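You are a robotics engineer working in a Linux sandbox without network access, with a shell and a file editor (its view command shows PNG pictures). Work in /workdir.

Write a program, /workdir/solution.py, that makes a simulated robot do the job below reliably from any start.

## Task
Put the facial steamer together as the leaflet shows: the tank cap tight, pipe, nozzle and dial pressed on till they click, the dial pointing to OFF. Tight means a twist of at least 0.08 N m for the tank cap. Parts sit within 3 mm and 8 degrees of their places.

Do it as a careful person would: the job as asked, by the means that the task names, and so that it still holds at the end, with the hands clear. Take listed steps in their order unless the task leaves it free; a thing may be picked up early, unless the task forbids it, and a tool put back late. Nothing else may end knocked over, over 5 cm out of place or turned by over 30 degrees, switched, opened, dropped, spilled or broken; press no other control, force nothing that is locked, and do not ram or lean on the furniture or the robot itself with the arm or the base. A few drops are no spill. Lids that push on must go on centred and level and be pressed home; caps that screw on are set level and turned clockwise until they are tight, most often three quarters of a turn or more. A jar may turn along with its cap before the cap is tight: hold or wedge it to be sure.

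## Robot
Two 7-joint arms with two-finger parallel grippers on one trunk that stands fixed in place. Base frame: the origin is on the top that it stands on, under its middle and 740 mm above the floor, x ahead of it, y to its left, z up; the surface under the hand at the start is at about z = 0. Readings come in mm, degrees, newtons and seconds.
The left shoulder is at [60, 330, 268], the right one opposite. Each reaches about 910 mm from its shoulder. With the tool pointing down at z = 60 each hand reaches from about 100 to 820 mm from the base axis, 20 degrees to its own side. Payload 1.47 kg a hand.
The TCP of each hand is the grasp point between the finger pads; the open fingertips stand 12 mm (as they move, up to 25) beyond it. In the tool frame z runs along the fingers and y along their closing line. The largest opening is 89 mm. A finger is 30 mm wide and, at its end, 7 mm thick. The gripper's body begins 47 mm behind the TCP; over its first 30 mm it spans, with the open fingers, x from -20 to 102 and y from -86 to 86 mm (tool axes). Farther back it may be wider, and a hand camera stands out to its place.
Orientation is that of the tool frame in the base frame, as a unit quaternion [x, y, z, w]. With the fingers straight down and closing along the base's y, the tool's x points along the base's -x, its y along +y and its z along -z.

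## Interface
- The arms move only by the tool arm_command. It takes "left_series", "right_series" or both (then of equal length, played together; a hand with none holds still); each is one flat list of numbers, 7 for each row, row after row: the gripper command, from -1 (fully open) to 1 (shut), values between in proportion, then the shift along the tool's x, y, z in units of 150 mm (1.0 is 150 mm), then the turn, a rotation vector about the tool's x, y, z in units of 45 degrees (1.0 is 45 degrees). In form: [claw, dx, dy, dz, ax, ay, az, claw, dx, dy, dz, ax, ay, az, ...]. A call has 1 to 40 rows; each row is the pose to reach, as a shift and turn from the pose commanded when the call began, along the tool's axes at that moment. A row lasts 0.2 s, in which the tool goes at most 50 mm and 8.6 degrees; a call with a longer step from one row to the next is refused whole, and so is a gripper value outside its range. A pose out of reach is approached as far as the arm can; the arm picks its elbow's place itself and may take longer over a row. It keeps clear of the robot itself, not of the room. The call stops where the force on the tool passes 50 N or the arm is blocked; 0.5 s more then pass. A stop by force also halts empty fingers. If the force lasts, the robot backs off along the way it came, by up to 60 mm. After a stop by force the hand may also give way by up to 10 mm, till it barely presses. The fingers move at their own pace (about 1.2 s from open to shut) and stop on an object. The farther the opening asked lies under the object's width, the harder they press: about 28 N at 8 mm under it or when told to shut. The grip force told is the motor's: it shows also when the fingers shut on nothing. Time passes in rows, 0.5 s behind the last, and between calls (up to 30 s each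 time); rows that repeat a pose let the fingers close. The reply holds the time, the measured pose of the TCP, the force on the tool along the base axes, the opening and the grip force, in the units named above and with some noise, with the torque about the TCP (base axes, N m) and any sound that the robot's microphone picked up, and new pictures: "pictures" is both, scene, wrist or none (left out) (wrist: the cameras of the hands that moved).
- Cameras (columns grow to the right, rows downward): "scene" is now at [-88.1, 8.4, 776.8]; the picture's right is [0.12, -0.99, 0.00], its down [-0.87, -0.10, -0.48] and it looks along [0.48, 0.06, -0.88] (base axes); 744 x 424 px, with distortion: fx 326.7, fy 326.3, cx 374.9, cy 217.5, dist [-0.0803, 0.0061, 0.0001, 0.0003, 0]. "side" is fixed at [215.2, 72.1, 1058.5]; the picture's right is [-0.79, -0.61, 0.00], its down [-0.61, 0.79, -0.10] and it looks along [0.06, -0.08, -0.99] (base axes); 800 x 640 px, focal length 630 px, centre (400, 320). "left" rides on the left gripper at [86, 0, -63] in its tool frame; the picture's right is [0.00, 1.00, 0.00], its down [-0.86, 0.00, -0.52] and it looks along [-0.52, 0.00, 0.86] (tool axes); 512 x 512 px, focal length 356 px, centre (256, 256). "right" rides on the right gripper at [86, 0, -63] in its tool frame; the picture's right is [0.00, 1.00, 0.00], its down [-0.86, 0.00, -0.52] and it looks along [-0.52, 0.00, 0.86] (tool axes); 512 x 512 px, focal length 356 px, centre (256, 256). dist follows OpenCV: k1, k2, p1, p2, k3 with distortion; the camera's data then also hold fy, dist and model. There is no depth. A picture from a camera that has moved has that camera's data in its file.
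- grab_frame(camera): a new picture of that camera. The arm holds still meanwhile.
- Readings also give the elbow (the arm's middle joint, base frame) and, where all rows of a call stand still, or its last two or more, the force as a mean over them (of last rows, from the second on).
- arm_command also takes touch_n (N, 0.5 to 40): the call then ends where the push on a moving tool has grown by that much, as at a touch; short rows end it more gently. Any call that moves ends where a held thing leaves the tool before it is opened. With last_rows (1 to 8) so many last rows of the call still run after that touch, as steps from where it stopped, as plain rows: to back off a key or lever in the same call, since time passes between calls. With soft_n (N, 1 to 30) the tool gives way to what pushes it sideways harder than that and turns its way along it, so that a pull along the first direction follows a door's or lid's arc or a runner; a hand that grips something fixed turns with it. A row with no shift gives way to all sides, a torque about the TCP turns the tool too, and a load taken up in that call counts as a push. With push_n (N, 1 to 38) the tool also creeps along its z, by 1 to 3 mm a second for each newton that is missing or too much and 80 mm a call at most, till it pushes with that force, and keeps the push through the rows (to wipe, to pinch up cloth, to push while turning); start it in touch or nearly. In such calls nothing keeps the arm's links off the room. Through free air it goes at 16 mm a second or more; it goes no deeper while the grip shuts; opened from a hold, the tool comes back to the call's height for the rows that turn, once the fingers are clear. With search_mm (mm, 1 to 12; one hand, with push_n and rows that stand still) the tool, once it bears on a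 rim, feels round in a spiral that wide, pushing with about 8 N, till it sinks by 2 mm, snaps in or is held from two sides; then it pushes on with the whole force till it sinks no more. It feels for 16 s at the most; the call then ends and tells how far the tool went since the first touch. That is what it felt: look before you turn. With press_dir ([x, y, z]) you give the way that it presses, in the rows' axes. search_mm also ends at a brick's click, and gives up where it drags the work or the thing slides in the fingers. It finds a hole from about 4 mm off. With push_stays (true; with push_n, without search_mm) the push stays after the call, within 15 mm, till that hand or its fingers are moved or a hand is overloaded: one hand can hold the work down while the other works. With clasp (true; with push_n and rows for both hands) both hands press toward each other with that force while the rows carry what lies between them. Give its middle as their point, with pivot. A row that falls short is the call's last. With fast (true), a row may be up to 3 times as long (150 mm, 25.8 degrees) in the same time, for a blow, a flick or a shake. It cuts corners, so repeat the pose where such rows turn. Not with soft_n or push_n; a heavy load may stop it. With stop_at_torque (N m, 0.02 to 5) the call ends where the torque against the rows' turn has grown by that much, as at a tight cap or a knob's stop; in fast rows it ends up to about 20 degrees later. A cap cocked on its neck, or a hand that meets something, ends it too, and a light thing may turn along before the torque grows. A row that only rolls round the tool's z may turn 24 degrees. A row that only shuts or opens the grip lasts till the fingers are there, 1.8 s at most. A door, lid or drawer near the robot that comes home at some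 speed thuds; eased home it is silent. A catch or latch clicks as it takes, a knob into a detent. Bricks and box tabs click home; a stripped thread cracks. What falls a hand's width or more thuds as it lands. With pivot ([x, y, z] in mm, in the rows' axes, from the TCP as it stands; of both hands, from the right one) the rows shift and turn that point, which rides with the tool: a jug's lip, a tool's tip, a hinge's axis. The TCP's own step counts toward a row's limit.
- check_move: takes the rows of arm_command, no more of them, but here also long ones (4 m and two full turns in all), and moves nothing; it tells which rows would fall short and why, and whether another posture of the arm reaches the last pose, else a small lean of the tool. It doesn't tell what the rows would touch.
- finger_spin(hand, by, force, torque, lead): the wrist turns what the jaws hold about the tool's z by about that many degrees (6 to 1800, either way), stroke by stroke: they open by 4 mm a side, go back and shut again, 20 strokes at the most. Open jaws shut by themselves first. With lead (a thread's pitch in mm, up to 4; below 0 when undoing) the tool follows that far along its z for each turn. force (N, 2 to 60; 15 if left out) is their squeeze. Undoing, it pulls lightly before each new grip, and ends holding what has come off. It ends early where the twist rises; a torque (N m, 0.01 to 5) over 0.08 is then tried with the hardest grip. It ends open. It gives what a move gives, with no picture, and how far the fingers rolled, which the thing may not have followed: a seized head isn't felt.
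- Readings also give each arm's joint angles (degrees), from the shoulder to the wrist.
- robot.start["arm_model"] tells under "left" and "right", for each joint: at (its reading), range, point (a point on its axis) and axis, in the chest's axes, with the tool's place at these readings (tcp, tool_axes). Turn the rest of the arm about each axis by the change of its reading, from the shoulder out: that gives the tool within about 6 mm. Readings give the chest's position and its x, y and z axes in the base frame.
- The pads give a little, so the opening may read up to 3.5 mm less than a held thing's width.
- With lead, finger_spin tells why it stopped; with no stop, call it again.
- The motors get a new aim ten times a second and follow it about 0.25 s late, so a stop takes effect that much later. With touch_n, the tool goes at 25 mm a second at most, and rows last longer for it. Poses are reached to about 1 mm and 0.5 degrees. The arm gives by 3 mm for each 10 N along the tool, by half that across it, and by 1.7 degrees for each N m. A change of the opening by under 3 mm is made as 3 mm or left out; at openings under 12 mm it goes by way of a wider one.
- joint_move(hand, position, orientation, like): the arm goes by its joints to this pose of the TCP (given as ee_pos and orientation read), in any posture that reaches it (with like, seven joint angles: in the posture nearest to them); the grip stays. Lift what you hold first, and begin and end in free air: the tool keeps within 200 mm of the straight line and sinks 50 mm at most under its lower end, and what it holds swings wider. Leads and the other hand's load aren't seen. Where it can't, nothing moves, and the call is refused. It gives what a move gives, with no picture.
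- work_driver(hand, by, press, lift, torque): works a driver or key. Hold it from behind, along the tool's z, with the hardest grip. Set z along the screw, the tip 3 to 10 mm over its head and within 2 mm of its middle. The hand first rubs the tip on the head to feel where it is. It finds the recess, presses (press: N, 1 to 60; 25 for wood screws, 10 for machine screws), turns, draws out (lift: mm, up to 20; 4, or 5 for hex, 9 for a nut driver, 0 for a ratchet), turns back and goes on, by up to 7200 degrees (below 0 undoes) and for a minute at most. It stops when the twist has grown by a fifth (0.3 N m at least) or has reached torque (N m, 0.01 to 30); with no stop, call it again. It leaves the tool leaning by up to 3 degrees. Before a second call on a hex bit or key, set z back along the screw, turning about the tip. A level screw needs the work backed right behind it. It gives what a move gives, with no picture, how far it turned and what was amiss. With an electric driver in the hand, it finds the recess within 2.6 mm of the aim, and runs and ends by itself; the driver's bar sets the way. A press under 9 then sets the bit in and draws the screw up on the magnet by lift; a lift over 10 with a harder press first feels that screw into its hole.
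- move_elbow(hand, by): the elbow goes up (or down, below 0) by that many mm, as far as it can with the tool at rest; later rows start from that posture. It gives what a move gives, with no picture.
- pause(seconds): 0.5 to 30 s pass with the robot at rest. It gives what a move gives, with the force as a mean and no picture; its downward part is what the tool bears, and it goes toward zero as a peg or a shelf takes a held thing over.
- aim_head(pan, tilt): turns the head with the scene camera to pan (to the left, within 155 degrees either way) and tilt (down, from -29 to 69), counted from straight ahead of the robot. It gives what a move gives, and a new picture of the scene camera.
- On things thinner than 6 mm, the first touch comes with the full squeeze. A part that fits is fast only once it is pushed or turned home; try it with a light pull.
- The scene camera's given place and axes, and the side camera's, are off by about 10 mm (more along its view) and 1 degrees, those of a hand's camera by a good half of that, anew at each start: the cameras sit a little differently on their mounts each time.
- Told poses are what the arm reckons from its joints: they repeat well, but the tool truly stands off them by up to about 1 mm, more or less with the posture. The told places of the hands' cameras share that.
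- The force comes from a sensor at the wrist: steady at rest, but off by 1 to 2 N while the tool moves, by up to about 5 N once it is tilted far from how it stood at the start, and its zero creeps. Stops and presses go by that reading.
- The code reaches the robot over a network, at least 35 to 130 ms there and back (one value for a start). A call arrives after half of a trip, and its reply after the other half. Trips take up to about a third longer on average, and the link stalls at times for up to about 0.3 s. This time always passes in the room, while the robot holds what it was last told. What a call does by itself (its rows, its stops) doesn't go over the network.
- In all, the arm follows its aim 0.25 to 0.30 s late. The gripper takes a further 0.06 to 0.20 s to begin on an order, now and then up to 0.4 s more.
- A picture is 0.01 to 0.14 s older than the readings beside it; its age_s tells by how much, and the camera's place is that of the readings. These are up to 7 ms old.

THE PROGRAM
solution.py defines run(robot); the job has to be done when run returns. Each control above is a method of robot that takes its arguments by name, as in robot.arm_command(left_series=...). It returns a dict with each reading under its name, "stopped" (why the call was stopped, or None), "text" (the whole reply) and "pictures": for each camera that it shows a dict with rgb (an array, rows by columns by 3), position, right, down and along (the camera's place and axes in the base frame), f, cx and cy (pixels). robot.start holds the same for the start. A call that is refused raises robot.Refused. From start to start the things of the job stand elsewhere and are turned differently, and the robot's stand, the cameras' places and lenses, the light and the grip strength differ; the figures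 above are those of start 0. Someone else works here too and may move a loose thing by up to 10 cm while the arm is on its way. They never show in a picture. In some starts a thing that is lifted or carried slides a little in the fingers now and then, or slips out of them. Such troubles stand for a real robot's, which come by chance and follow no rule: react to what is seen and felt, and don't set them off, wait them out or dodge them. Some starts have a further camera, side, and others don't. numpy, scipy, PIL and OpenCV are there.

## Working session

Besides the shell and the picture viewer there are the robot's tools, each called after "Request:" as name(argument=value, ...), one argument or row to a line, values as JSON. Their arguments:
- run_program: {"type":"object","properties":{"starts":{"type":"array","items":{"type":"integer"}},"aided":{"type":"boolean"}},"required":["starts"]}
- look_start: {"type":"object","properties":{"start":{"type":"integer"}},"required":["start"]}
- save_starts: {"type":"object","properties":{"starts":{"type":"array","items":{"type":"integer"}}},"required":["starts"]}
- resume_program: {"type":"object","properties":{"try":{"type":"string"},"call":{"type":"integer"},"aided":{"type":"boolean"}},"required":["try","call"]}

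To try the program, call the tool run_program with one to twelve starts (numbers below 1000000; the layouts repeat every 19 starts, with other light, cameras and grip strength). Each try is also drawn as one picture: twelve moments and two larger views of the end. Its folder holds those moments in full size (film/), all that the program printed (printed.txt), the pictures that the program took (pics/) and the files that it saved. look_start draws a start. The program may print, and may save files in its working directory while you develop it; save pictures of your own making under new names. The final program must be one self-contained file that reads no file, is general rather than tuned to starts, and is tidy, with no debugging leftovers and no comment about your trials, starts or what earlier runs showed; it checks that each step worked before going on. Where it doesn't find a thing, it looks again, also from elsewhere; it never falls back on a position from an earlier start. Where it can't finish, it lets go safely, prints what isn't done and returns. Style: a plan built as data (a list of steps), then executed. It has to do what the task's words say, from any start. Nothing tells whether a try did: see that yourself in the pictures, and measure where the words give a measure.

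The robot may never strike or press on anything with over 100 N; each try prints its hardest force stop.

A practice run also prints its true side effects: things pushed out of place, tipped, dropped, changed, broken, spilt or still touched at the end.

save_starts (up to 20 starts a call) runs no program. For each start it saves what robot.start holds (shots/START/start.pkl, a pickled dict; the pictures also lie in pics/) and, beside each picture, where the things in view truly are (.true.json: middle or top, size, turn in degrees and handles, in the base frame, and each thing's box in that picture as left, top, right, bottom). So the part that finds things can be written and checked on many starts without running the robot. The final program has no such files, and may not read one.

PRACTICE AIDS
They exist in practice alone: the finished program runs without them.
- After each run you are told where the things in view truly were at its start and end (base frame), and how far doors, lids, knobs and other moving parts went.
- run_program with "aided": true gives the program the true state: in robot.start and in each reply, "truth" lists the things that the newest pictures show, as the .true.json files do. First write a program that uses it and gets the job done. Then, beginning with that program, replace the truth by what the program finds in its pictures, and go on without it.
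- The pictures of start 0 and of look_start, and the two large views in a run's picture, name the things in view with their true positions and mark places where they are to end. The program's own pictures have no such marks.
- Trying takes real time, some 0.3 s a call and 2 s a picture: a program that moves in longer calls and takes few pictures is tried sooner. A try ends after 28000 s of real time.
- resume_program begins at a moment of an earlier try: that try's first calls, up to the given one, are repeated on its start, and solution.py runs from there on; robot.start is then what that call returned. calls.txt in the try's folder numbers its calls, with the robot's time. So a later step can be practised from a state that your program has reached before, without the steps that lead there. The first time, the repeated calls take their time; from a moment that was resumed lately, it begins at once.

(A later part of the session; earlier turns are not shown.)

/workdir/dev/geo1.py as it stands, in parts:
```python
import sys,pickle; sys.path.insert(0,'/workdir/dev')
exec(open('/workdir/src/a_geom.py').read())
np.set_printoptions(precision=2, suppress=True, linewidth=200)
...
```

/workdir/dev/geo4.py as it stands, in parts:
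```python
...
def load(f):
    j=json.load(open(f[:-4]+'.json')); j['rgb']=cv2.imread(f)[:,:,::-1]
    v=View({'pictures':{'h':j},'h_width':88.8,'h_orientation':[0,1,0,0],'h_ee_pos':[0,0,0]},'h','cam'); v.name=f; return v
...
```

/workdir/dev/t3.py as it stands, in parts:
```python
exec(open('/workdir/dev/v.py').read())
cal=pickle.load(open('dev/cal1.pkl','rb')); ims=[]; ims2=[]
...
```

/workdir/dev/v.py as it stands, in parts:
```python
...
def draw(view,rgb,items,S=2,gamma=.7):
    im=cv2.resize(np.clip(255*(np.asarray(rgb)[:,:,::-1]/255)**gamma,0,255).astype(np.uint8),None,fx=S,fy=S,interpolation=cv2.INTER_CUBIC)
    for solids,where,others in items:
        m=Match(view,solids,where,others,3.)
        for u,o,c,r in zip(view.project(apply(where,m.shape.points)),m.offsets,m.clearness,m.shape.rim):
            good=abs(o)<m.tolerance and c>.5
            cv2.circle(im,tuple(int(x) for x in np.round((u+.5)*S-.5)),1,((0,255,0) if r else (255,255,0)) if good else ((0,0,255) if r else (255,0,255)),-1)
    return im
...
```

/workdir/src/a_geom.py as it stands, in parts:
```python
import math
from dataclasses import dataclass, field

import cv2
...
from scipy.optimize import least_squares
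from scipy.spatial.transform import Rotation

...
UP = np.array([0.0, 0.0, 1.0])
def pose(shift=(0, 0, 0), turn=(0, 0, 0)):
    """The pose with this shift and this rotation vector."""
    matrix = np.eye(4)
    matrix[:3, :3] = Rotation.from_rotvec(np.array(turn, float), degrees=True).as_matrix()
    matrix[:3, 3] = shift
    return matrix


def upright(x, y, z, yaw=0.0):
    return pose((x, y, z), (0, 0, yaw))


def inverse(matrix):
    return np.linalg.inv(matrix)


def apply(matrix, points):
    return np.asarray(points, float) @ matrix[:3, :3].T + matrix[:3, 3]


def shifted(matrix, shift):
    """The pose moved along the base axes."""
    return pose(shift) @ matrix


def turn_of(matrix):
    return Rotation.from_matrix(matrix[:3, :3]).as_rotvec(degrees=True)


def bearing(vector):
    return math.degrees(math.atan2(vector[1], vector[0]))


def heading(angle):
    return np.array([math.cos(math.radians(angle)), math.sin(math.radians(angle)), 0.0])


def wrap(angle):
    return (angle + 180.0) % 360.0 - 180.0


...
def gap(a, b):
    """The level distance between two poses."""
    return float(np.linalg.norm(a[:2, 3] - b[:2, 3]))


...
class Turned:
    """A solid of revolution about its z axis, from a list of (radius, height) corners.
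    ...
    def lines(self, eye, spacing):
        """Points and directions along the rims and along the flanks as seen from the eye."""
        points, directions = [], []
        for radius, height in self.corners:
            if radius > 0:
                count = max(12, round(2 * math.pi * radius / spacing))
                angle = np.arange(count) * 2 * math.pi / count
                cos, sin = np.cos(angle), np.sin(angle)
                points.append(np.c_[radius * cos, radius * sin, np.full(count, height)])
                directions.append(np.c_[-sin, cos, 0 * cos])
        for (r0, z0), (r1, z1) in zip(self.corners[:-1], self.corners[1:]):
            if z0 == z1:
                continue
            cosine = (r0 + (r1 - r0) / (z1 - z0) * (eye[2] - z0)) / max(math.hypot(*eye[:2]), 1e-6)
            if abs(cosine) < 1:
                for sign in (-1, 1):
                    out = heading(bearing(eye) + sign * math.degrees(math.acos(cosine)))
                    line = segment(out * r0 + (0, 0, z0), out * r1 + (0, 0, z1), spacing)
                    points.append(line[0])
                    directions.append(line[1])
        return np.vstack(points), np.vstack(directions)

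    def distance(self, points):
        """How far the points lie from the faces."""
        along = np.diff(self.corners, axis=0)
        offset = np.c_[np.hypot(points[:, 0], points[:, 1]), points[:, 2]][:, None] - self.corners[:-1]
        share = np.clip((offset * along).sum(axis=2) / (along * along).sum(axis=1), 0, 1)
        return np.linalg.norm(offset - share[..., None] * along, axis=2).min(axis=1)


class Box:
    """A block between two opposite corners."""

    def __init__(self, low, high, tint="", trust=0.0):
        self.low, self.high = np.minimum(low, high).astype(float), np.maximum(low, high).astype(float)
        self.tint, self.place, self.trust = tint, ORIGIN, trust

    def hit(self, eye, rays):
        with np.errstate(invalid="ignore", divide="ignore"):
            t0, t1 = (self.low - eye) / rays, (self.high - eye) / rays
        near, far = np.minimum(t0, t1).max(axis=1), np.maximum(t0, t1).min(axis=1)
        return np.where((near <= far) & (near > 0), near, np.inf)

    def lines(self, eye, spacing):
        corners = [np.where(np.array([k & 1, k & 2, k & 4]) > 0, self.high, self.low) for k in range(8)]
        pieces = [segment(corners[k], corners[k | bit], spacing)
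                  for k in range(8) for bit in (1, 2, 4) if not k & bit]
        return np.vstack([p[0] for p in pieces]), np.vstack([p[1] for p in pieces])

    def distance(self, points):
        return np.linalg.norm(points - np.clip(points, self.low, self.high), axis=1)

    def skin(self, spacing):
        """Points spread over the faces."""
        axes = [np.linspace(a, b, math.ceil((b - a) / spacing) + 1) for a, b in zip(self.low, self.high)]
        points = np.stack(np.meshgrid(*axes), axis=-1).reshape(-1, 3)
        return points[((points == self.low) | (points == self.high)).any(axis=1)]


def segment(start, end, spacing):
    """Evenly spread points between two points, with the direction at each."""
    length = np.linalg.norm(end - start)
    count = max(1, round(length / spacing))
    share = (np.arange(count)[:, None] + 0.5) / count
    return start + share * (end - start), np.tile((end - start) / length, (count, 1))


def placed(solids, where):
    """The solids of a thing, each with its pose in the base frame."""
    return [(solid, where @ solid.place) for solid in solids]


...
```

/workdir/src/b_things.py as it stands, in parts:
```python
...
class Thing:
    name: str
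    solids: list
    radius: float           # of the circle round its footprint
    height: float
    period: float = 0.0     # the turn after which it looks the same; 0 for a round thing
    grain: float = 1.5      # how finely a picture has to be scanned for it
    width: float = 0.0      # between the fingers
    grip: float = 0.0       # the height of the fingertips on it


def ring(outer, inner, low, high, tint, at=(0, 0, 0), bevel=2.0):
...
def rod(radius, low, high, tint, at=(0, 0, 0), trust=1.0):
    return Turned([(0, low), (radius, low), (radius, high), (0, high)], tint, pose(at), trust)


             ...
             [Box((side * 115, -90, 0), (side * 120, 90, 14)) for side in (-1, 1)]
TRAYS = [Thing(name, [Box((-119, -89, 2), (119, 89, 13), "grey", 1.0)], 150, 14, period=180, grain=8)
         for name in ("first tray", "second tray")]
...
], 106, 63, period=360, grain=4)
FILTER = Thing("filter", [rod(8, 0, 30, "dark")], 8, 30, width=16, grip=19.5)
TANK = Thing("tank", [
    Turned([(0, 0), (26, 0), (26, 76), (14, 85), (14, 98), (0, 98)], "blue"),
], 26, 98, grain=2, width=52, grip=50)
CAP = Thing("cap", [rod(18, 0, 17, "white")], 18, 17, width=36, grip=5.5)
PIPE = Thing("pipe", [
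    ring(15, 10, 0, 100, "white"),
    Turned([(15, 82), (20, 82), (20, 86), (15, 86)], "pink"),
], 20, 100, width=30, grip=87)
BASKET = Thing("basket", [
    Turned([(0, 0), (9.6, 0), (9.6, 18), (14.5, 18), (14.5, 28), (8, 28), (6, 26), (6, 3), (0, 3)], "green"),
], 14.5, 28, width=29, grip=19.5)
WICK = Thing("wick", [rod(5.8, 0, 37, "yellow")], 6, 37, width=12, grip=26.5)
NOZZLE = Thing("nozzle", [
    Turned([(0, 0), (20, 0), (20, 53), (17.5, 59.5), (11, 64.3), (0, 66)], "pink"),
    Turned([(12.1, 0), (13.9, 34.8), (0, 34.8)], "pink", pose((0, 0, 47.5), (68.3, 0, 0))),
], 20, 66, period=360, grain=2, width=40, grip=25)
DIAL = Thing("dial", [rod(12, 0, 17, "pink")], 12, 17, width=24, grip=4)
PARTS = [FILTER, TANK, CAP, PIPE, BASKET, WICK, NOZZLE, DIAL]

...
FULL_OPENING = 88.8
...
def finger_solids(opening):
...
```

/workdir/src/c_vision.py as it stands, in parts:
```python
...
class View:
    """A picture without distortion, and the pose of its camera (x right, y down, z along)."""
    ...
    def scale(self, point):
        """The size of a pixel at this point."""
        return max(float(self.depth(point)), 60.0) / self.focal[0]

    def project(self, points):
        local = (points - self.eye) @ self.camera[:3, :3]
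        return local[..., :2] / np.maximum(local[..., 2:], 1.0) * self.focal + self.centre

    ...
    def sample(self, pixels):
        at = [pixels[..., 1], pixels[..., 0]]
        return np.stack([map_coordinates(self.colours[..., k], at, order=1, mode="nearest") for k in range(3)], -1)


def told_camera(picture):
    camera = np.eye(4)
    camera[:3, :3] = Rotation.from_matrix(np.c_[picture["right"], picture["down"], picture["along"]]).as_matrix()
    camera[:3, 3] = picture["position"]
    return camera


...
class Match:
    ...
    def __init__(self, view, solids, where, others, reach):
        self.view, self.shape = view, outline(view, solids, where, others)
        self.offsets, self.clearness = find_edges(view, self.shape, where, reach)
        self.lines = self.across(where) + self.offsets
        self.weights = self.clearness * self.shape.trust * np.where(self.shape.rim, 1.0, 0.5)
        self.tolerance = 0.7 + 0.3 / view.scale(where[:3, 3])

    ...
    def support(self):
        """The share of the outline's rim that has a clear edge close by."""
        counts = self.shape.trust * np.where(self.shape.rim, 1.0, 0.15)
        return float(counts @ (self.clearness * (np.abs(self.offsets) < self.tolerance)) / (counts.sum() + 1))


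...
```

```bash
cd /workdir && python - <<'EOF'
s=open('src/a_geom.py').read()
a=s.index('    def distance(self, points):\n        """How far the points lie from the faces."""'); b=s.index('class Box:')
s=s[:a]+'''    def skin(self, spacing):
        """Points spread over the faces."""
        profile = np.vstack([segment(a, b, spacing)[0] for a, b in zip(self.corners[:-1], self.corners[1:])])
        return np.vstack([circle(radius, height, spacing)[0] for radius, height in (*profile, *self.corners)])


'''+s[b:]
s=s.replace('''    def distance(self, points):
        return np.linalg.norm(points - np.clip(points, self.low, self.high), axis=1)

''','')
a=s.index('        points, directions = [], []\n'); b=s.index('        for (r0, z0), (r1, z1) in zip(self.corners[:-1], self.corners[1:]):\n            if z0 == z1')
s=s[:a]+'''        pieces = [circle(radius, height, spacing) for radius, height in self.corners if radius > 0]
'''+s[b:]
s=s.replace('''                    line = segment(out * r0 + (0, 0, z0), out * r1 + (0, 0, z1), spacing)
                    points.append(line[0])
                    directions.append(line[1])
        return np.vstack(points), np.vstack(directions)
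''','''                    pieces.append(segment(out * r0 + UP * z0, out * r1 + UP * z1, spacing))
        return map(np.vstack, zip(*pieces))
''')
s=s.replace('''        return np.vstack([p[0] for p in pieces]), np.vstack([p[1] for p in pieces])
''','''        return map(np.vstack, zip(*pieces))
''')
s=s.replace('''def placed(solids, where):''','''def circle(radius, height, spacing):
    """Evenly spread points round a level circle, with the direction at each."""
    angle = np.linspace(0, 2 * math.pi, max(12, round(2 * math.pi * radius / spacing)), endpoint=False)
    cos, sin = np.cos(angle), np.sin(angle)
    return np.c_[radius * cos, radius * sin, np.full(len(angle), height)], np.c_[-sin, cos, 0 * cos]


def skin_of(scene, spacing):
    return np.vstack([apply(where, solid.skin(spacing)) for solid, where in scene])


def placed(solids, where):''')
s=s.replace('import math\nfrom dataclasses import dataclass, field\n','import copy\nimport math\nfrom dataclasses import dataclass, replace\n')
s=s.replace('from scipy.spatial.transform','from scipy.spatial import cKDTree\nfrom scipy.spatial.transform')
open('src/a_geom.py','w').write(s)

s=open('src/c_vision.py').read()
s=s.replace("self.tolerance = 0.7 + 0.3 / view.scale(where[:3, 3])","self.tolerance = 0.7 + 0.3 / self.shape.trust / view.scale(where[:3, 3])")
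s=s.replace("/ (counts.sum() + 1))","/ (counts.sum() + 1e-6))")
s+='''

def mark_bearing(view, dial):
    """The bearing of the dark line on the dial's top, in the dial's frame; None if it does not stand out."""
    angles = np.arange(0, 360, 2.0)
    spokes = np.array([[heading(angle) * radius + UP * DIAL.height for radius in np.arange(4, 10.1, 0.5)]
                       for angle in angles])
    redness = view.sample(view.project(apply(dial, spokes))) @ (1.0, 0.4, 0.0)
    level = np.log(np.maximum(redness, 0) + 10).mean(axis=1)
    dip = np.minimum(np.roll(level, 14), np.roll(level, -14)) - level
    if dip.max() < 0.12:
        return None
    near = (dip.argmax() + np.arange(-12, 13)) % len(angles)
    weights = np.maximum(np.linspace(*level[near[[0, -1]]], len(near)) - level[near] - dip.max() / 3, 0)
    return bearing(sum(weight * heading(angle) for weight, angle in zip(weights, angles[near])))
'''
open('src/c_vision.py','w').write(s)

s=open('src/b_things.py').read()
s=s.replace('''"grey", 1.0)], 150''','''"grey", 0.2)], 150''')
s=s.replace('''    grip: float = 0.0       # the height of the fingertips on it
''','''    grip: float = 0.0       # the height of the fingertips on it
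    yaws: tuple = tuple(range(0, 360, 15))  # of the hand on it
''')
s=s.replace("width=40, grip=25)","width=40, grip=25, yaws=(90, 270))")
s=s.replace("PARTS = [FILTER, TANK, CAP, PIPE, BASKET, WICK, NOZZLE, DIAL]","PARTS = [TANK, NOZZLE, PIPE, BASKET, DIAL, WICK, FILTER, CAP]  # the most telling looks first")
s=s.replace('''FILTER = Thing("filter", [rod(8, 0, 30, "dark")],''','''FILTER = Thing("filter", [Turned([(0, 0), (6, 0), (8, 2), (8, 30), (0, 30)], "dark")],''')
s=s.replace('''[rod(5.8, 0, 37, "yellow")]''','''[Turned([(0, 0), (4.3, 0), (5.8, 1.5), (5.8, 37), (0, 37)], "yellow")]''')
open('src/b_things.py','w').write(s)
s=open('dev/v.py').read()
s=s.replace("for u,o,c,r in zip(view.project(apply(where,m.shape.points)),m.offsets,m.clearness,m.shape.rim):","for u,o,c,r,tol in zip(view.project(apply(where,m.shape.points)),m.offsets,m.clearness,m.shape.rim,m.tolerance):").replace("abs(o)<m.tolerance","abs(o)<tol")
open('dev/v.py','w').write(s)
EOF
cat > src/d_hand.py <<'EOF'


# ----------------------------------------------------------------------------
# A hand
# ----------------------------------------------------------------------------

class Trouble(Exception):
    """Something went otherwise than planned."""


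POINTING_DOWN = pose(turn=(0, 180, 0))
CAMERA_OFFSET, CAMERA_HEIGHT, CAMERA_SLOPE = 86.0, 63.0, 0.6  # roughly; enough to aim the camera
WRIST_LIMIT = 165.0
ROW_SHIFT, ROW_TURN = 40.0, 8.0
SIDEWAYS_GIVE = 0.15  # mm for each newton


def yaw_of(tool):
    return bearing(tool[:, 1]) - 90.0


class Hand:
    def __init__(self, robot, side):
        self.robot, self.side = robot, side
        self.outward = 1 if side == "left" else -1
        self.shoulder = np.array([60.0, 330.0 * self.outward, 0.0])
        self.mount = None       # the camera's pose on the wrist
        self.calibrated = False
        self.part = None        # what it holds
        self.held = None        # that part's pose in the tool frame
        self.clicked = False
        self.read(robot.start)
        self.opening = self.width

    def read(self, reply):
        side = self.side
        self.tool = pose(reply[f"{side}_ee_pos"], Rotation.from_quat(reply[f"{side}_orientation"]).as_rotvec(True))
        self.force = np.array(reply.get(f"{side}_mean force", reply[f"{side}_force"]), float)
        self.torque = np.array(reply[f"{side}_ft_torque"], float)
        self.width = reply[f"{side}_width"]
        self.stopped = reply.get("stopped")
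        self.clicked |= any(line.startswith("heard") and ("snap" in line or "click" in line)
                            for line in reply.get("text", "").splitlines())

    # Geometry of the arm

    def polar(self, tool):
        """A pose as bearing and distance from the shoulder, height, wrist angle and lean."""
        offset = tool[:3, 3] - self.shoulder
        lean = turn_of(inverse(upright(0, 0, 0, yaw_of(tool)) @ POINTING_DOWN) @ tool)
        wrist = wrap(yaw_of(tool) - bearing(offset) - 180)
        return np.array([bearing(offset), math.hypot(*offset[:2]), offset[2], wrist, *lean])

    def from_polar(self, angle, distance, height, wrist=0.0, *lean):
        spot = self.shoulder + heading(angle) * distance + UP * height
        return upright(*spot, angle + 180 + wrist) @ POINTING_DOWN @ pose(turn=lean or (0, 0, 0))

    def wrist_angle(self, tool):
        """Zero with the camera on the side away from the shoulder, in the middle of the wrist's range."""
        return self.polar(tool)[3]

    def route(self, start, goal, shift=ROW_SHIFT, turn=ROW_TURN):
        """Poses on an arc round the shoulder, along which the wrist stays within its range."""
        first, last = self.polar(start), self.polar(goal)
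        change = last - first
        length = math.hypot(math.radians(change[0]) * max(first[1], last[1]), *change[1:3])
        angle = abs(change[0] + change[3]) + np.linalg.norm(change[4:])
        count = math.ceil(max(length / shift, angle / turn, 1))
        return [self.from_polar(*(first + change * (k + 1) / count)) for k in range(count)]

    def overlooking(self, point, height, wrist=0.0):
        """The pose at this height from which the camera looks at a point."""
        yaw = bearing(point - self.shoulder) + 180 + wrist
        back = (height + CAMERA_HEIGHT - point[2]) * CAMERA_SLOPE - CAMERA_OFFSET
        return upright(*(point - heading(yaw) * back)[:2], height, yaw) @ POINTING_DOWN

    def hang(self):
        """How far the fingers or what they hold may reach below the TCP."""
        return 30.0 if self.part is None else max(30.0, np.linalg.norm(self.held[:3, 3]) + 5)

    def own_scene(self):
        """What the hand itself puts into its camera's picture."""
        scene = placed(finger_solids(self.width), self.tool)
        return scene + (placed(self.part.solids, self.tool @ self.held) if self.part else [])

    # Moves

    def series(self, poses):
        claw = float(np.clip(1 - 2 * self.opening / FULL_OPENING, -1, 1))
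        steps = [inverse(self.tool) @ where for where in poses]
        return {f"{self.side}_series": [float(value) for step in steps
                                        for value in (claw, *step[:3, 3] / 150, *turn_of(step) / 45)]}

    def reaches(self, *goals):
        stops = [self.tool, *goals]
        poses = [where for start, goal in zip(stops, goals) for where in self.route(start, goal, 150, 60)]
        try:
            return "would fall short" not in self.robot.check_move(**self.series(poses))["text"]
        except self.robot.Refused:
            return False

    def play(self, poses, **options):
        self.read(self.robot.arm_command(**self.series(poses), **options))
        if self.part and abs(self.width - self.part.width) > 4:
            name, self.part = self.part.name, None
            raise Trouble(f"the {name} left the fingers")

    def move(self, goal):
        poses = self.route(self.tool, goal) + [goal]
        for first in range(0, len(poses), 20):
            self.play(poses[first:first + 20])
            if self.stopped:
                raise Trouble(f"the {self.side} hand was stopped on its way")
        miss = inverse(goal) @ self.tool
        if np.linalg.norm(miss[:3, 3]) > 6 or np.linalg.norm(turn_of(miss)) > 3:
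            raise Trouble(f"the {self.side} hand fell short")

    def settle(self, goal):
        """Moves to a pose and takes out what is left of the error."""
        for _ in range(4):
            self.move(goal)
            if gap(self.tool, goal) < 0.3:
                break

    def rise(self, height):
        if self.tool[2, 3] < height - 3:
            self.move(shifted(self.tool, UP * (height - self.tool[2, 3])))

    def feel(self, drop, force=4.0, shift=1.5):
        """Goes straight down by at most drop; tells whether a touch ended it."""
        count = min(40, math.ceil(drop / shift))
        self.play([shifted(self.tool, -UP * drop * (k + 1) / count) for k in range(count)], touch_n=force)
        return bool(self.stopped)

    def set_opening(self, opening):
        self.opening = opening
        self.play([self.tool] * 3)

    def let_go(self):
        opening, self.part = self.width + 9, None
        self.set_opening(opening)

    def push(self, force, rows=8, **options):
        """Presses straight down, and gives way to the sideways force that the arm's bending has built up."""
        aside = np.zeros(3) if options else self.force * (1, 1, 0) * SIDEWAYS_GIVE
        down = [float(value) for value in -UP @ self.tool[:3, :3]]
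        self.play([shifted(self.tool, aside)] * rows, push_n=force, press_dir=down, **options)

    def look(self):
        reply = self.robot.grab_frame(camera=self.side)
        picture = reply["pictures"][self.side]
        self.wrist = told_camera(picture)
        self.wrist[:3, 3] = self.tool[:3, 3]
        if self.mount is None:
            self.mount = inverse(self.wrist) @ told_camera(picture)
        return View(picture, self.wrist @ self.mount)
EOF
python - <<'EOF'
import pickle
L=pickle.load(open('/workdir/runs/015_start3/log.pkl','rb')); print(L[0][2]['text'])
EOF
grep -n "check_move" -A3 /workdir/dev/e6.py | head -20
```

```text
t: 44.6
left_ee_pos: [294.2, 247.1, 80.2]
left_orientation: [0.708, -0.706, -0.001, 0.001]
left_force: [-0.2, -0.1, -0.1]
left_ft_torque: [0.01, -0.02, 0.0]
left_width: 43.6
left_finger_force: 0.1
left_joint angles: [45.6, -33.2, -32.4, 170.4, -26.1, 41.8, -52.1]
left_elbow: [-5.9, 437.7, 537.0]
right_ee_pos: [289.9, -449.4, 330.3]
right_orientation: [0.972, -0.237, 0.0, -0.002]
right_force: [-0.2, 0.1, -0.2]
right_ft_torque: [0.0, -0.03, 0.0]
right_width: 88.9
right_finger_force: 0.0
right_joint angles: [-14.9, -43.9, -8.2, 136.1, -5.5, 87.5, 6.8]
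right_elbow: [-102.0, -295.1, 515.1]
left joints allow a turn about the tool's z of: [150.0, -280.0]
chest position: [-0.0, -0.1, 268.0]
chest axes: [[1.0, 0.0, 0.0], [0.0, 1.0, 0.0], [0.0, 0.0, 1.0]]
head pan, tilt: [-4.6, 61.5]
9:        r = robot.check_move(**{A.side + '_series': A.rows(poses)})
10-        t = r['text']
11-        return 'ok' if 'fall short' not in t or 'no row' in t else t[t.index('('):][:150]
12-    c = np.array(T['steamer body']['centre'])
```

```bash
cd /workdir && ls -la src dev && cat src/a_geom.py src/b_things.py
```

```text
dev:
total 14940
drwxr-xr-x 2 agent agent    4096 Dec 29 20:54 .
drwxr-xr-x 8 agent agent    4096 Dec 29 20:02 ..
-rw-r--r-- 1 agent agent 3391022 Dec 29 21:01 a.png
-rw-r--r-- 1 agent agent 1518056 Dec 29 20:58 b.png
-rw-r--r-- 1 agent agent 2349063 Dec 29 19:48 c.png
-rw-r--r-- 1 agent agent     600 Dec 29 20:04 cal0.pkl
-rw-r--r-- 1 agent agent    1176 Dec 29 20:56 cal1.pkl
-rw-r--r-- 1 agent agent     669 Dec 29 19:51 crop.py
-rw-r--r-- 1 agent agent     915 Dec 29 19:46 e1.py
-rw-r--r-- 1 agent agent    1368 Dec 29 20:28 e10.py
-rw-r--r-- 1 agent agent    1761 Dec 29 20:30 e11.py
-rw-r--r-- 1 agent agent    1991 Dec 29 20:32 e12.py
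-rw-r--r-- 1 agent agent    1461 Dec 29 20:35 e13.py
-rw-r--r-- 1 agent agent    1135 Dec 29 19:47 e2.py
-rw-r--r-- 1 agent agent    1116 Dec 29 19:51 e3.py
-rw-r--r-- 1 agent agent     967 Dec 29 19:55 e4.py
-rw-r--r-- 1 agent agent    1530 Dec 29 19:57 e5.py
-rw-r--r-- 1 agent agent    1312 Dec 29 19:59 e6.py
-rw-r--r-- 1 agent agent    3697 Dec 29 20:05 e7.py
-rw-r--r-- 1 agent agent    1152 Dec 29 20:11 e8.py
-rw-r--r-- 1 agent agent    1271 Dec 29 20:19 e9.py
-rw-r--r-- 1 agent agent    3693 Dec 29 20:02 geo1.py
-rw-r--r-- 1 agent agent    2725 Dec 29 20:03 geo2.py
-rw-r--r-- 1 agent agent     860 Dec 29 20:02 geo3.py
-rw-r--r-- 1 agent agent    1723 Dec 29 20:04 geo4.py
-rw-r--r-- 1 agent agent    1838 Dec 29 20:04 geo5.py
-rw-r--r-- 1 agent agent     964 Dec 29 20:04 geo6.py
-rw-r--r-- 1 agent agent    4181 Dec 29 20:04 geo7.py
-rw-r--r-- 1 agent agent    4062 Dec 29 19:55 lib.py
-rw-r--r-- 1 agent agent 2641365 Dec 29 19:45 m0.png
-rw-r--r-- 1 agent agent 2585615 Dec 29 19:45 m1.png
-rw-r--r-- 1 agent agent 2663191 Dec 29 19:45 m2.png
-rw-r--r-- 1 agent agent     756 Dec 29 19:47 mont.py
-rw-r--r-- 1 agent agent    1178 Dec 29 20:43 t1.py
-rw-r--r-- 1 agent agent    1577 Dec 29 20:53 t2.py
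-rw-r--r-- 1 agent agent    2739 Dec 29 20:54 t3.py
-rw-r--r-- 1 agent agent     688 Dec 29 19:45 tab.py
-rw-r--r-- 1 agent agent    1900 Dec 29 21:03 v.py
-rw-r--r-- 1 agent agent    1389 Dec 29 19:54 vz.py

src:
total 48
drwxr-xr-x 2 agent agent  4096 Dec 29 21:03 .
drwxr-xr-x 8 agent agent  4096 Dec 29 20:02 ..
-rw-r--r-- 1 agent agent  7154 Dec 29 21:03 a_geom.py
-rw-r--r-- 1 agent agent  4252 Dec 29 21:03 b_things.py
-rw-r--r-- 1 agent agent 14210 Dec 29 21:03 c_vision.py
-rw-r--r-- 1 agent agent  6979 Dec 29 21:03 d_hand.py
import copy
import math
from dataclasses import dataclass, replace

import cv2
import numpy as np
from scipy.ndimage import map_coordinates
from scipy.optimize import least_squares
from scipy.spatial import cKDTree
from scipy.spatial.transform import Rotation


# ----------------------------------------------------------------------------
# Poses: 4 x 4 matrices, in mm and degrees
# ----------------------------------------------------------------------------

ORIGIN = np.eye(4)
UP = np.array([0.0, 0.0, 1.0])


def pose(shift=(0, 0, 0), turn=(0, 0, 0)):
    """The pose with this shift and this rotation vector."""
    matrix = np.eye(4)
    matrix[:3, :3] = Rotation.from_rotvec(np.array(turn, float), degrees=True).as_matrix()
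    matrix[:3, 3] = shift
    return matrix


def upright(x, y, z, yaw=0.0):
    return pose((x, y, z), (0, 0, yaw))


def inverse(matrix):
    return np.linalg.inv(matrix)


def apply(matrix, points):
    return np.asarray(points, float) @ matrix[:3, :3].T + matrix[:3, 3]


def shifted(matrix, shift):
    """The pose moved along the base axes."""
    return pose(shift) @ matrix


def turn_of(matrix):
    return Rotation.from_matrix(matrix[:3, :3]).as_rotvec(degrees=True)


def bearing(vector):
    return math.degrees(math.atan2(vector[1], vector[0]))


def heading(angle):
    return np.array([math.cos(math.radians(angle)), math.sin(math.radians(angle)), 0.0])


def wrap(angle):
    return (angle + 180.0) % 360.0 - 180.0


def tilt_of(matrix):
    """How far the pose's z axis leans from straight up."""
    return math.degrees(math.acos(np.clip(matrix[2, 2], -1, 1)))


def gap(a, b):
    """The level distance between two poses."""
    return float(np.linalg.norm(a[:2, 3] - b[:2, 3]))


# ----------------------------------------------------------------------------
# Solids
# ----------------------------------------------------------------------------

class Turned:
    """A solid of revolution about its z axis, from a list of (radius, height) corners.

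    trust tells how well its edges in a picture agree with these measures.
    """

    def __init__(self, corners, tint, place=ORIGIN, trust=1.0):
        self.corners, self.tint, self.place, self.trust = np.array(corners, float), tint, place, trust

    def hit(self, eye, rays):
        """For each ray, the depth of the first face that it meets."""
        (r0, z0), (r1, z1) = self.corners[:-1].T, self.corners[1:].T
        flat = z0 == z1
        rise = np.where(flat, 1.0, z1 - z0)
        slope = (r1 - r0) / rise
        dx, dy, dz = (rays[:, [k]] for k in range(3))
        start, growth = r0 + slope * (eye[2] - z0), slope * dz
        a = dx * dx + dy * dy - growth * growth
        b = eye[0] * dx + eye[1] * dy - start * growth
        c = eye[0] ** 2 + eye[1] ** 2 - start * start
        with np.errstate(invalid="ignore", divide="ignore"):
            root = np.sqrt(b * b - a * c)
            depth = np.full(a.shape, np.inf)
            for t in ((-b - root) / a, (-b + root) / a):
                share = (eye[2] + t * dz - z0) / rise
                depth = np.where((share >= 0) & (share <= 1) & (t > 0) & (t < depth), t, depth)
            t = (z0 - eye[2]) / dz
            radius = np.hypot(eye[0] + t * dx, eye[1] + t * dy)
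            on_ring = (radius >= np.minimum(r0, r1)) & (radius <= np.maximum(r0, r1)) & (t > 0)
        return np.where(flat, np.where(on_ring, t, np.inf), depth).min(axis=1)

    def lines(self, eye, spacing):
        """Points and directions along the rims and along the flanks as seen from the eye."""
        pieces = [circle(radius, height, spacing) for radius, height in self.corners if radius > 0]
        for (r0, z0), (r1, z1) in zip(self.corners[:-1], self.corners[1:]):
            if z0 == z1:
                continue
            cosine = (r0 + (r1 - r0) / (z1 - z0) * (eye[2] - z0)) / max(math.hypot(*eye[:2]), 1e-6)
            if abs(cosine) < 1:
                for sign in (-1, 1):
                    out = heading(bearing(eye) + sign * math.degrees(math.acos(cosine)))
                    pieces.append(segment(out * r0 + UP * z0, out * r1 + UP * z1, spacing))
        return map(np.vstack, zip(*pieces))

    def skin(self, spacing):
        """Points spread over the faces."""
        profile = np.vstack([segment(a, b, spacing)[0] for a, b in zip(self.corners[:-1], self.corners[1:])])
        return np.vstack([circle(radius, height, spacing)[0] for radius, height in (*profile, *self.corners)])


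class Box:
    """A block between two opposite corners."""

    def __init__(self, low, high, tint="", trust=0.0):
        self.low, self.high = np.minimum(low, high).astype(float), np.maximum(low, high).astype(float)
        self.tint, self.place, self.trust = tint, ORIGIN, trust

    def hit(self, eye, rays):
        with np.errstate(invalid="ignore", divide="ignore"):
            t0, t1 = (self.low - eye) / rays, (self.high - eye) / rays
        near, far = np.minimum(t0, t1).max(axis=1), np.maximum(t0, t1).min(axis=1)
        return np.where((near <= far) & (near > 0), near, np.inf)

    def lines(self, eye, spacing):
        corners = [np.where(np.array([k & 1, k & 2, k & 4]) > 0, self.high, self.low) for k in range(8)]
        pieces = [segment(corners[k], corners[k | bit], spacing)
                  for k in range(8) for bit in (1, 2, 4) if not k & bit]
        return map(np.vstack, zip(*pieces))

    def skin(self, spacing):
        """Points spread over the faces."""
        axes = [np.linspace(a, b, math.ceil((b - a) / spacing) + 1) for a, b in zip(self.low, self.high)]
        points = np.stack(np.meshgrid(*axes), axis=-1).reshape(-1, 3)
        return points[((points == self.low) | (points == self.high)).any(axis=1)]


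def segment(start, end, spacing):
    """Evenly spread points between two points, with the direction at each."""
    length = np.linalg.norm(end - start)
    count = max(1, round(length / spacing))
    share = (np.arange(count)[:, None] + 0.5) / count
    return start + share * (end - start), np.tile((end - start) / length, (count, 1))


def circle(radius, height, spacing):
    """Evenly spread points round a level circle, with the direction at each."""
    angle = np.linspace(0, 2 * math.pi, max(12, round(2 * math.pi * radius / spacing)), endpoint=False)
    cos, sin = np.cos(angle), np.sin(angle)
    return np.c_[radius * cos, radius * sin, np.full(len(angle), height)], np.c_[-sin, cos, 0 * cos]


def skin_of(scene, spacing):
    return np.vstack([apply(where, solid.skin(spacing)) for solid, where in scene])


def placed(solids, where):
    """The solids of a thing, each with its pose in the base frame."""
    return [(solid, where @ solid.place) for solid in solids]


def cast(scene, eye, rays):
    """For each ray, the depth and the tint of what it meets first in the scene."""
    depth, tint = np.full(len(rays), np.inf), np.full(len(rays), "", dtype="U8")
    for solid, where in scene:
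        back = inverse(where)
        found = solid.hit(apply(back, eye), rays @ back[:3, :3].T)
        nearer = found < depth
        depth[nearer], tint[nearer] = found[nearer], solid.tint
    return depth, tint


# ----------------------------------------------------------------------------
# The things of the job. Each has its origin under its middle, on its own axis.
# ----------------------------------------------------------------------------

@dataclass(frozen=True, eq=False)
class Thing:
    name: str
    solids: list
    radius: float           # of the circle round its footprint
    height: float
    period: float = 0.0     # the turn after which it looks the same; 0 for a round thing
    grain: float = 1.5      # how finely a picture has to be scanned for it
    width: float = 0.0      # between the fingers
    grip: float = 0.0       # the height of the fingertips on it
    yaws: tuple = tuple(range(0, 360, 15))  # of the hand on it


def ring(outer, inner, low, high, tint, at=(0, 0, 0), bevel=2.0):
    corners = [(outer, low), (outer, high), (inner + bevel, high), (inner, high - bevel), (inner, low)]
    return Turned(corners, tint, pose(at))


def rod(radius, low, high, tint, at=(0, 0, 0), trust=1.0):
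    return Turned([(0, low), (radius, low), (radius, high), (0, high)], tint, pose(at), trust)


TRAY_FLOOR = 4.0
DECK = 45.0
WELL, SOCKET, SHAFT = (-42, 22, 0), (44, 22, 0), (0, -37, 0)

TRAY_WALLS = [Box((-120, side * 85, 0), (120, side * 90, 14)) for side in (-1, 1)] + \
             [Box((side * 115, -90, 0), (side * 120, 90, 14)) for side in (-1, 1)]
TRAYS = [Thing(name, [Box((-119, -89, 2), (119, 89, 13), "grey", 0.2)], 150, 14, period=180, grain=8)
         for name in ("first tray", "second tray")]
BODY = Thing("body", [
    Box((-85, -62.5, 0), (85, 62.5, DECK), "white", 0.1),
    ring(31.5, 26.4, DECK, 63, "pink", WELL),
    ring(11.5, 8.3, DECK, 53, "dark", WELL, bevel=1.5),
    ring(21, 15.3, DECK, 62, "pink", SOCKET),
    rod(3, DECK, 56, "white", SHAFT, trust=0.3),
], 106, 63, period=360, grain=4)
FILTER = Thing("filter", [Turned([(0, 0), (6, 0), (8, 2), (8, 30), (0, 30)], "dark")], 8, 30, width=16, grip=19.5)
TANK = Thing("tank", [
    Turned([(0, 0), (26, 0), (26, 76), (14, 85), (14, 98), (0, 98)], "blue"),
], 26, 98, grain=2, width=52, grip=50)
CAP = Thing("cap", [rod(18, 0, 17, "white")], 18, 17, width=36, grip=5.5)
PIPE = Thing("pipe", [
    ring(15, 10, 0, 100, "white"),
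    Turned([(15, 82), (20, 82), (20, 86), (15, 86)], "pink"),
], 20, 100, width=30, grip=87)
BASKET = Thing("basket", [
    Turned([(0, 0), (9.6, 0), (9.6, 18), (14.5, 18), (14.5, 28), (8, 28), (6, 26), (6, 3), (0, 3)], "green"),
], 14.5, 28, width=29, grip=19.5)
WICK = Thing("wick", [Turned([(0, 0), (4.3, 0), (5.8, 1.5), (5.8, 37), (0, 37)], "yellow")], 6, 37, width=12, grip=26.5)
NOZZLE = Thing("nozzle", [
    Turned([(0, 0), (20, 0), (20, 53), (17.5, 59.5), (11, 64.3), (0, 66)], "pink"),
    Turned([(12.1, 0), (13.9, 34.8), (0, 34.8)], "pink", pose((0, 0, 47.5), (68.3, 0, 0))),
], 20, 66, period=360, grain=2, width=40, grip=25, yaws=(90, 270))
DIAL = Thing("dial", [rod(12, 0, 17, "pink")], 12, 17, width=24, grip=4)
PARTS = [TANK, NOZZLE, PIPE, BASKET, DIAL, WICK, FILTER, CAP]  # the most telling looks first


# ----------------------------------------------------------------------------
# The gripper, in the tool frame
# ----------------------------------------------------------------------------

FULL_OPENING = 88.8
FINGER_HALF_WIDTH = 15.0
HAND_BODY = [
    Box((-27, -52, -44), (27, 52, -80)),
    Box((-38, -52, -80), (38, 52, -150)),
    Box((-56, -18, -82), (-38, 18, -118)),
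    Box((-38, -54, -150), (38, 54, -200)),
    Box((70, -24, -56), (108, 24, -100)),
    Box((38, -15, -95), (100, 15, -130)),
]


def fingertip(opening):
    """How far the fingertips stand beyond the TCP."""
    return float(np.interp(opening, (0, 12, 24, 36, 52, 70, 89), (24.4, 25.3, 25.2, 24.6, 22.7, 18.5, 12.3)))


def finger_solids(opening):
    tip, inner, half = fingertip(opening), opening / 2, FINGER_HALF_WIDTH
    return [box for side in (-1, 1) for box in (
        Box((-half, side * inner, tip), (half, side * (inner + 7), tip - 12)),
        Box((-half, side * inner, tip - 12), (half, side * (inner + 13), tip - 55)),
        Box((-11, side * (inner + 5), tip - 30), (11, side * (inner + 30), tip - 55)),
        Box((-11, side * inner, tip - 55), (11, side * (0.7 * inner + 54), tip - 100)),
    )]
```

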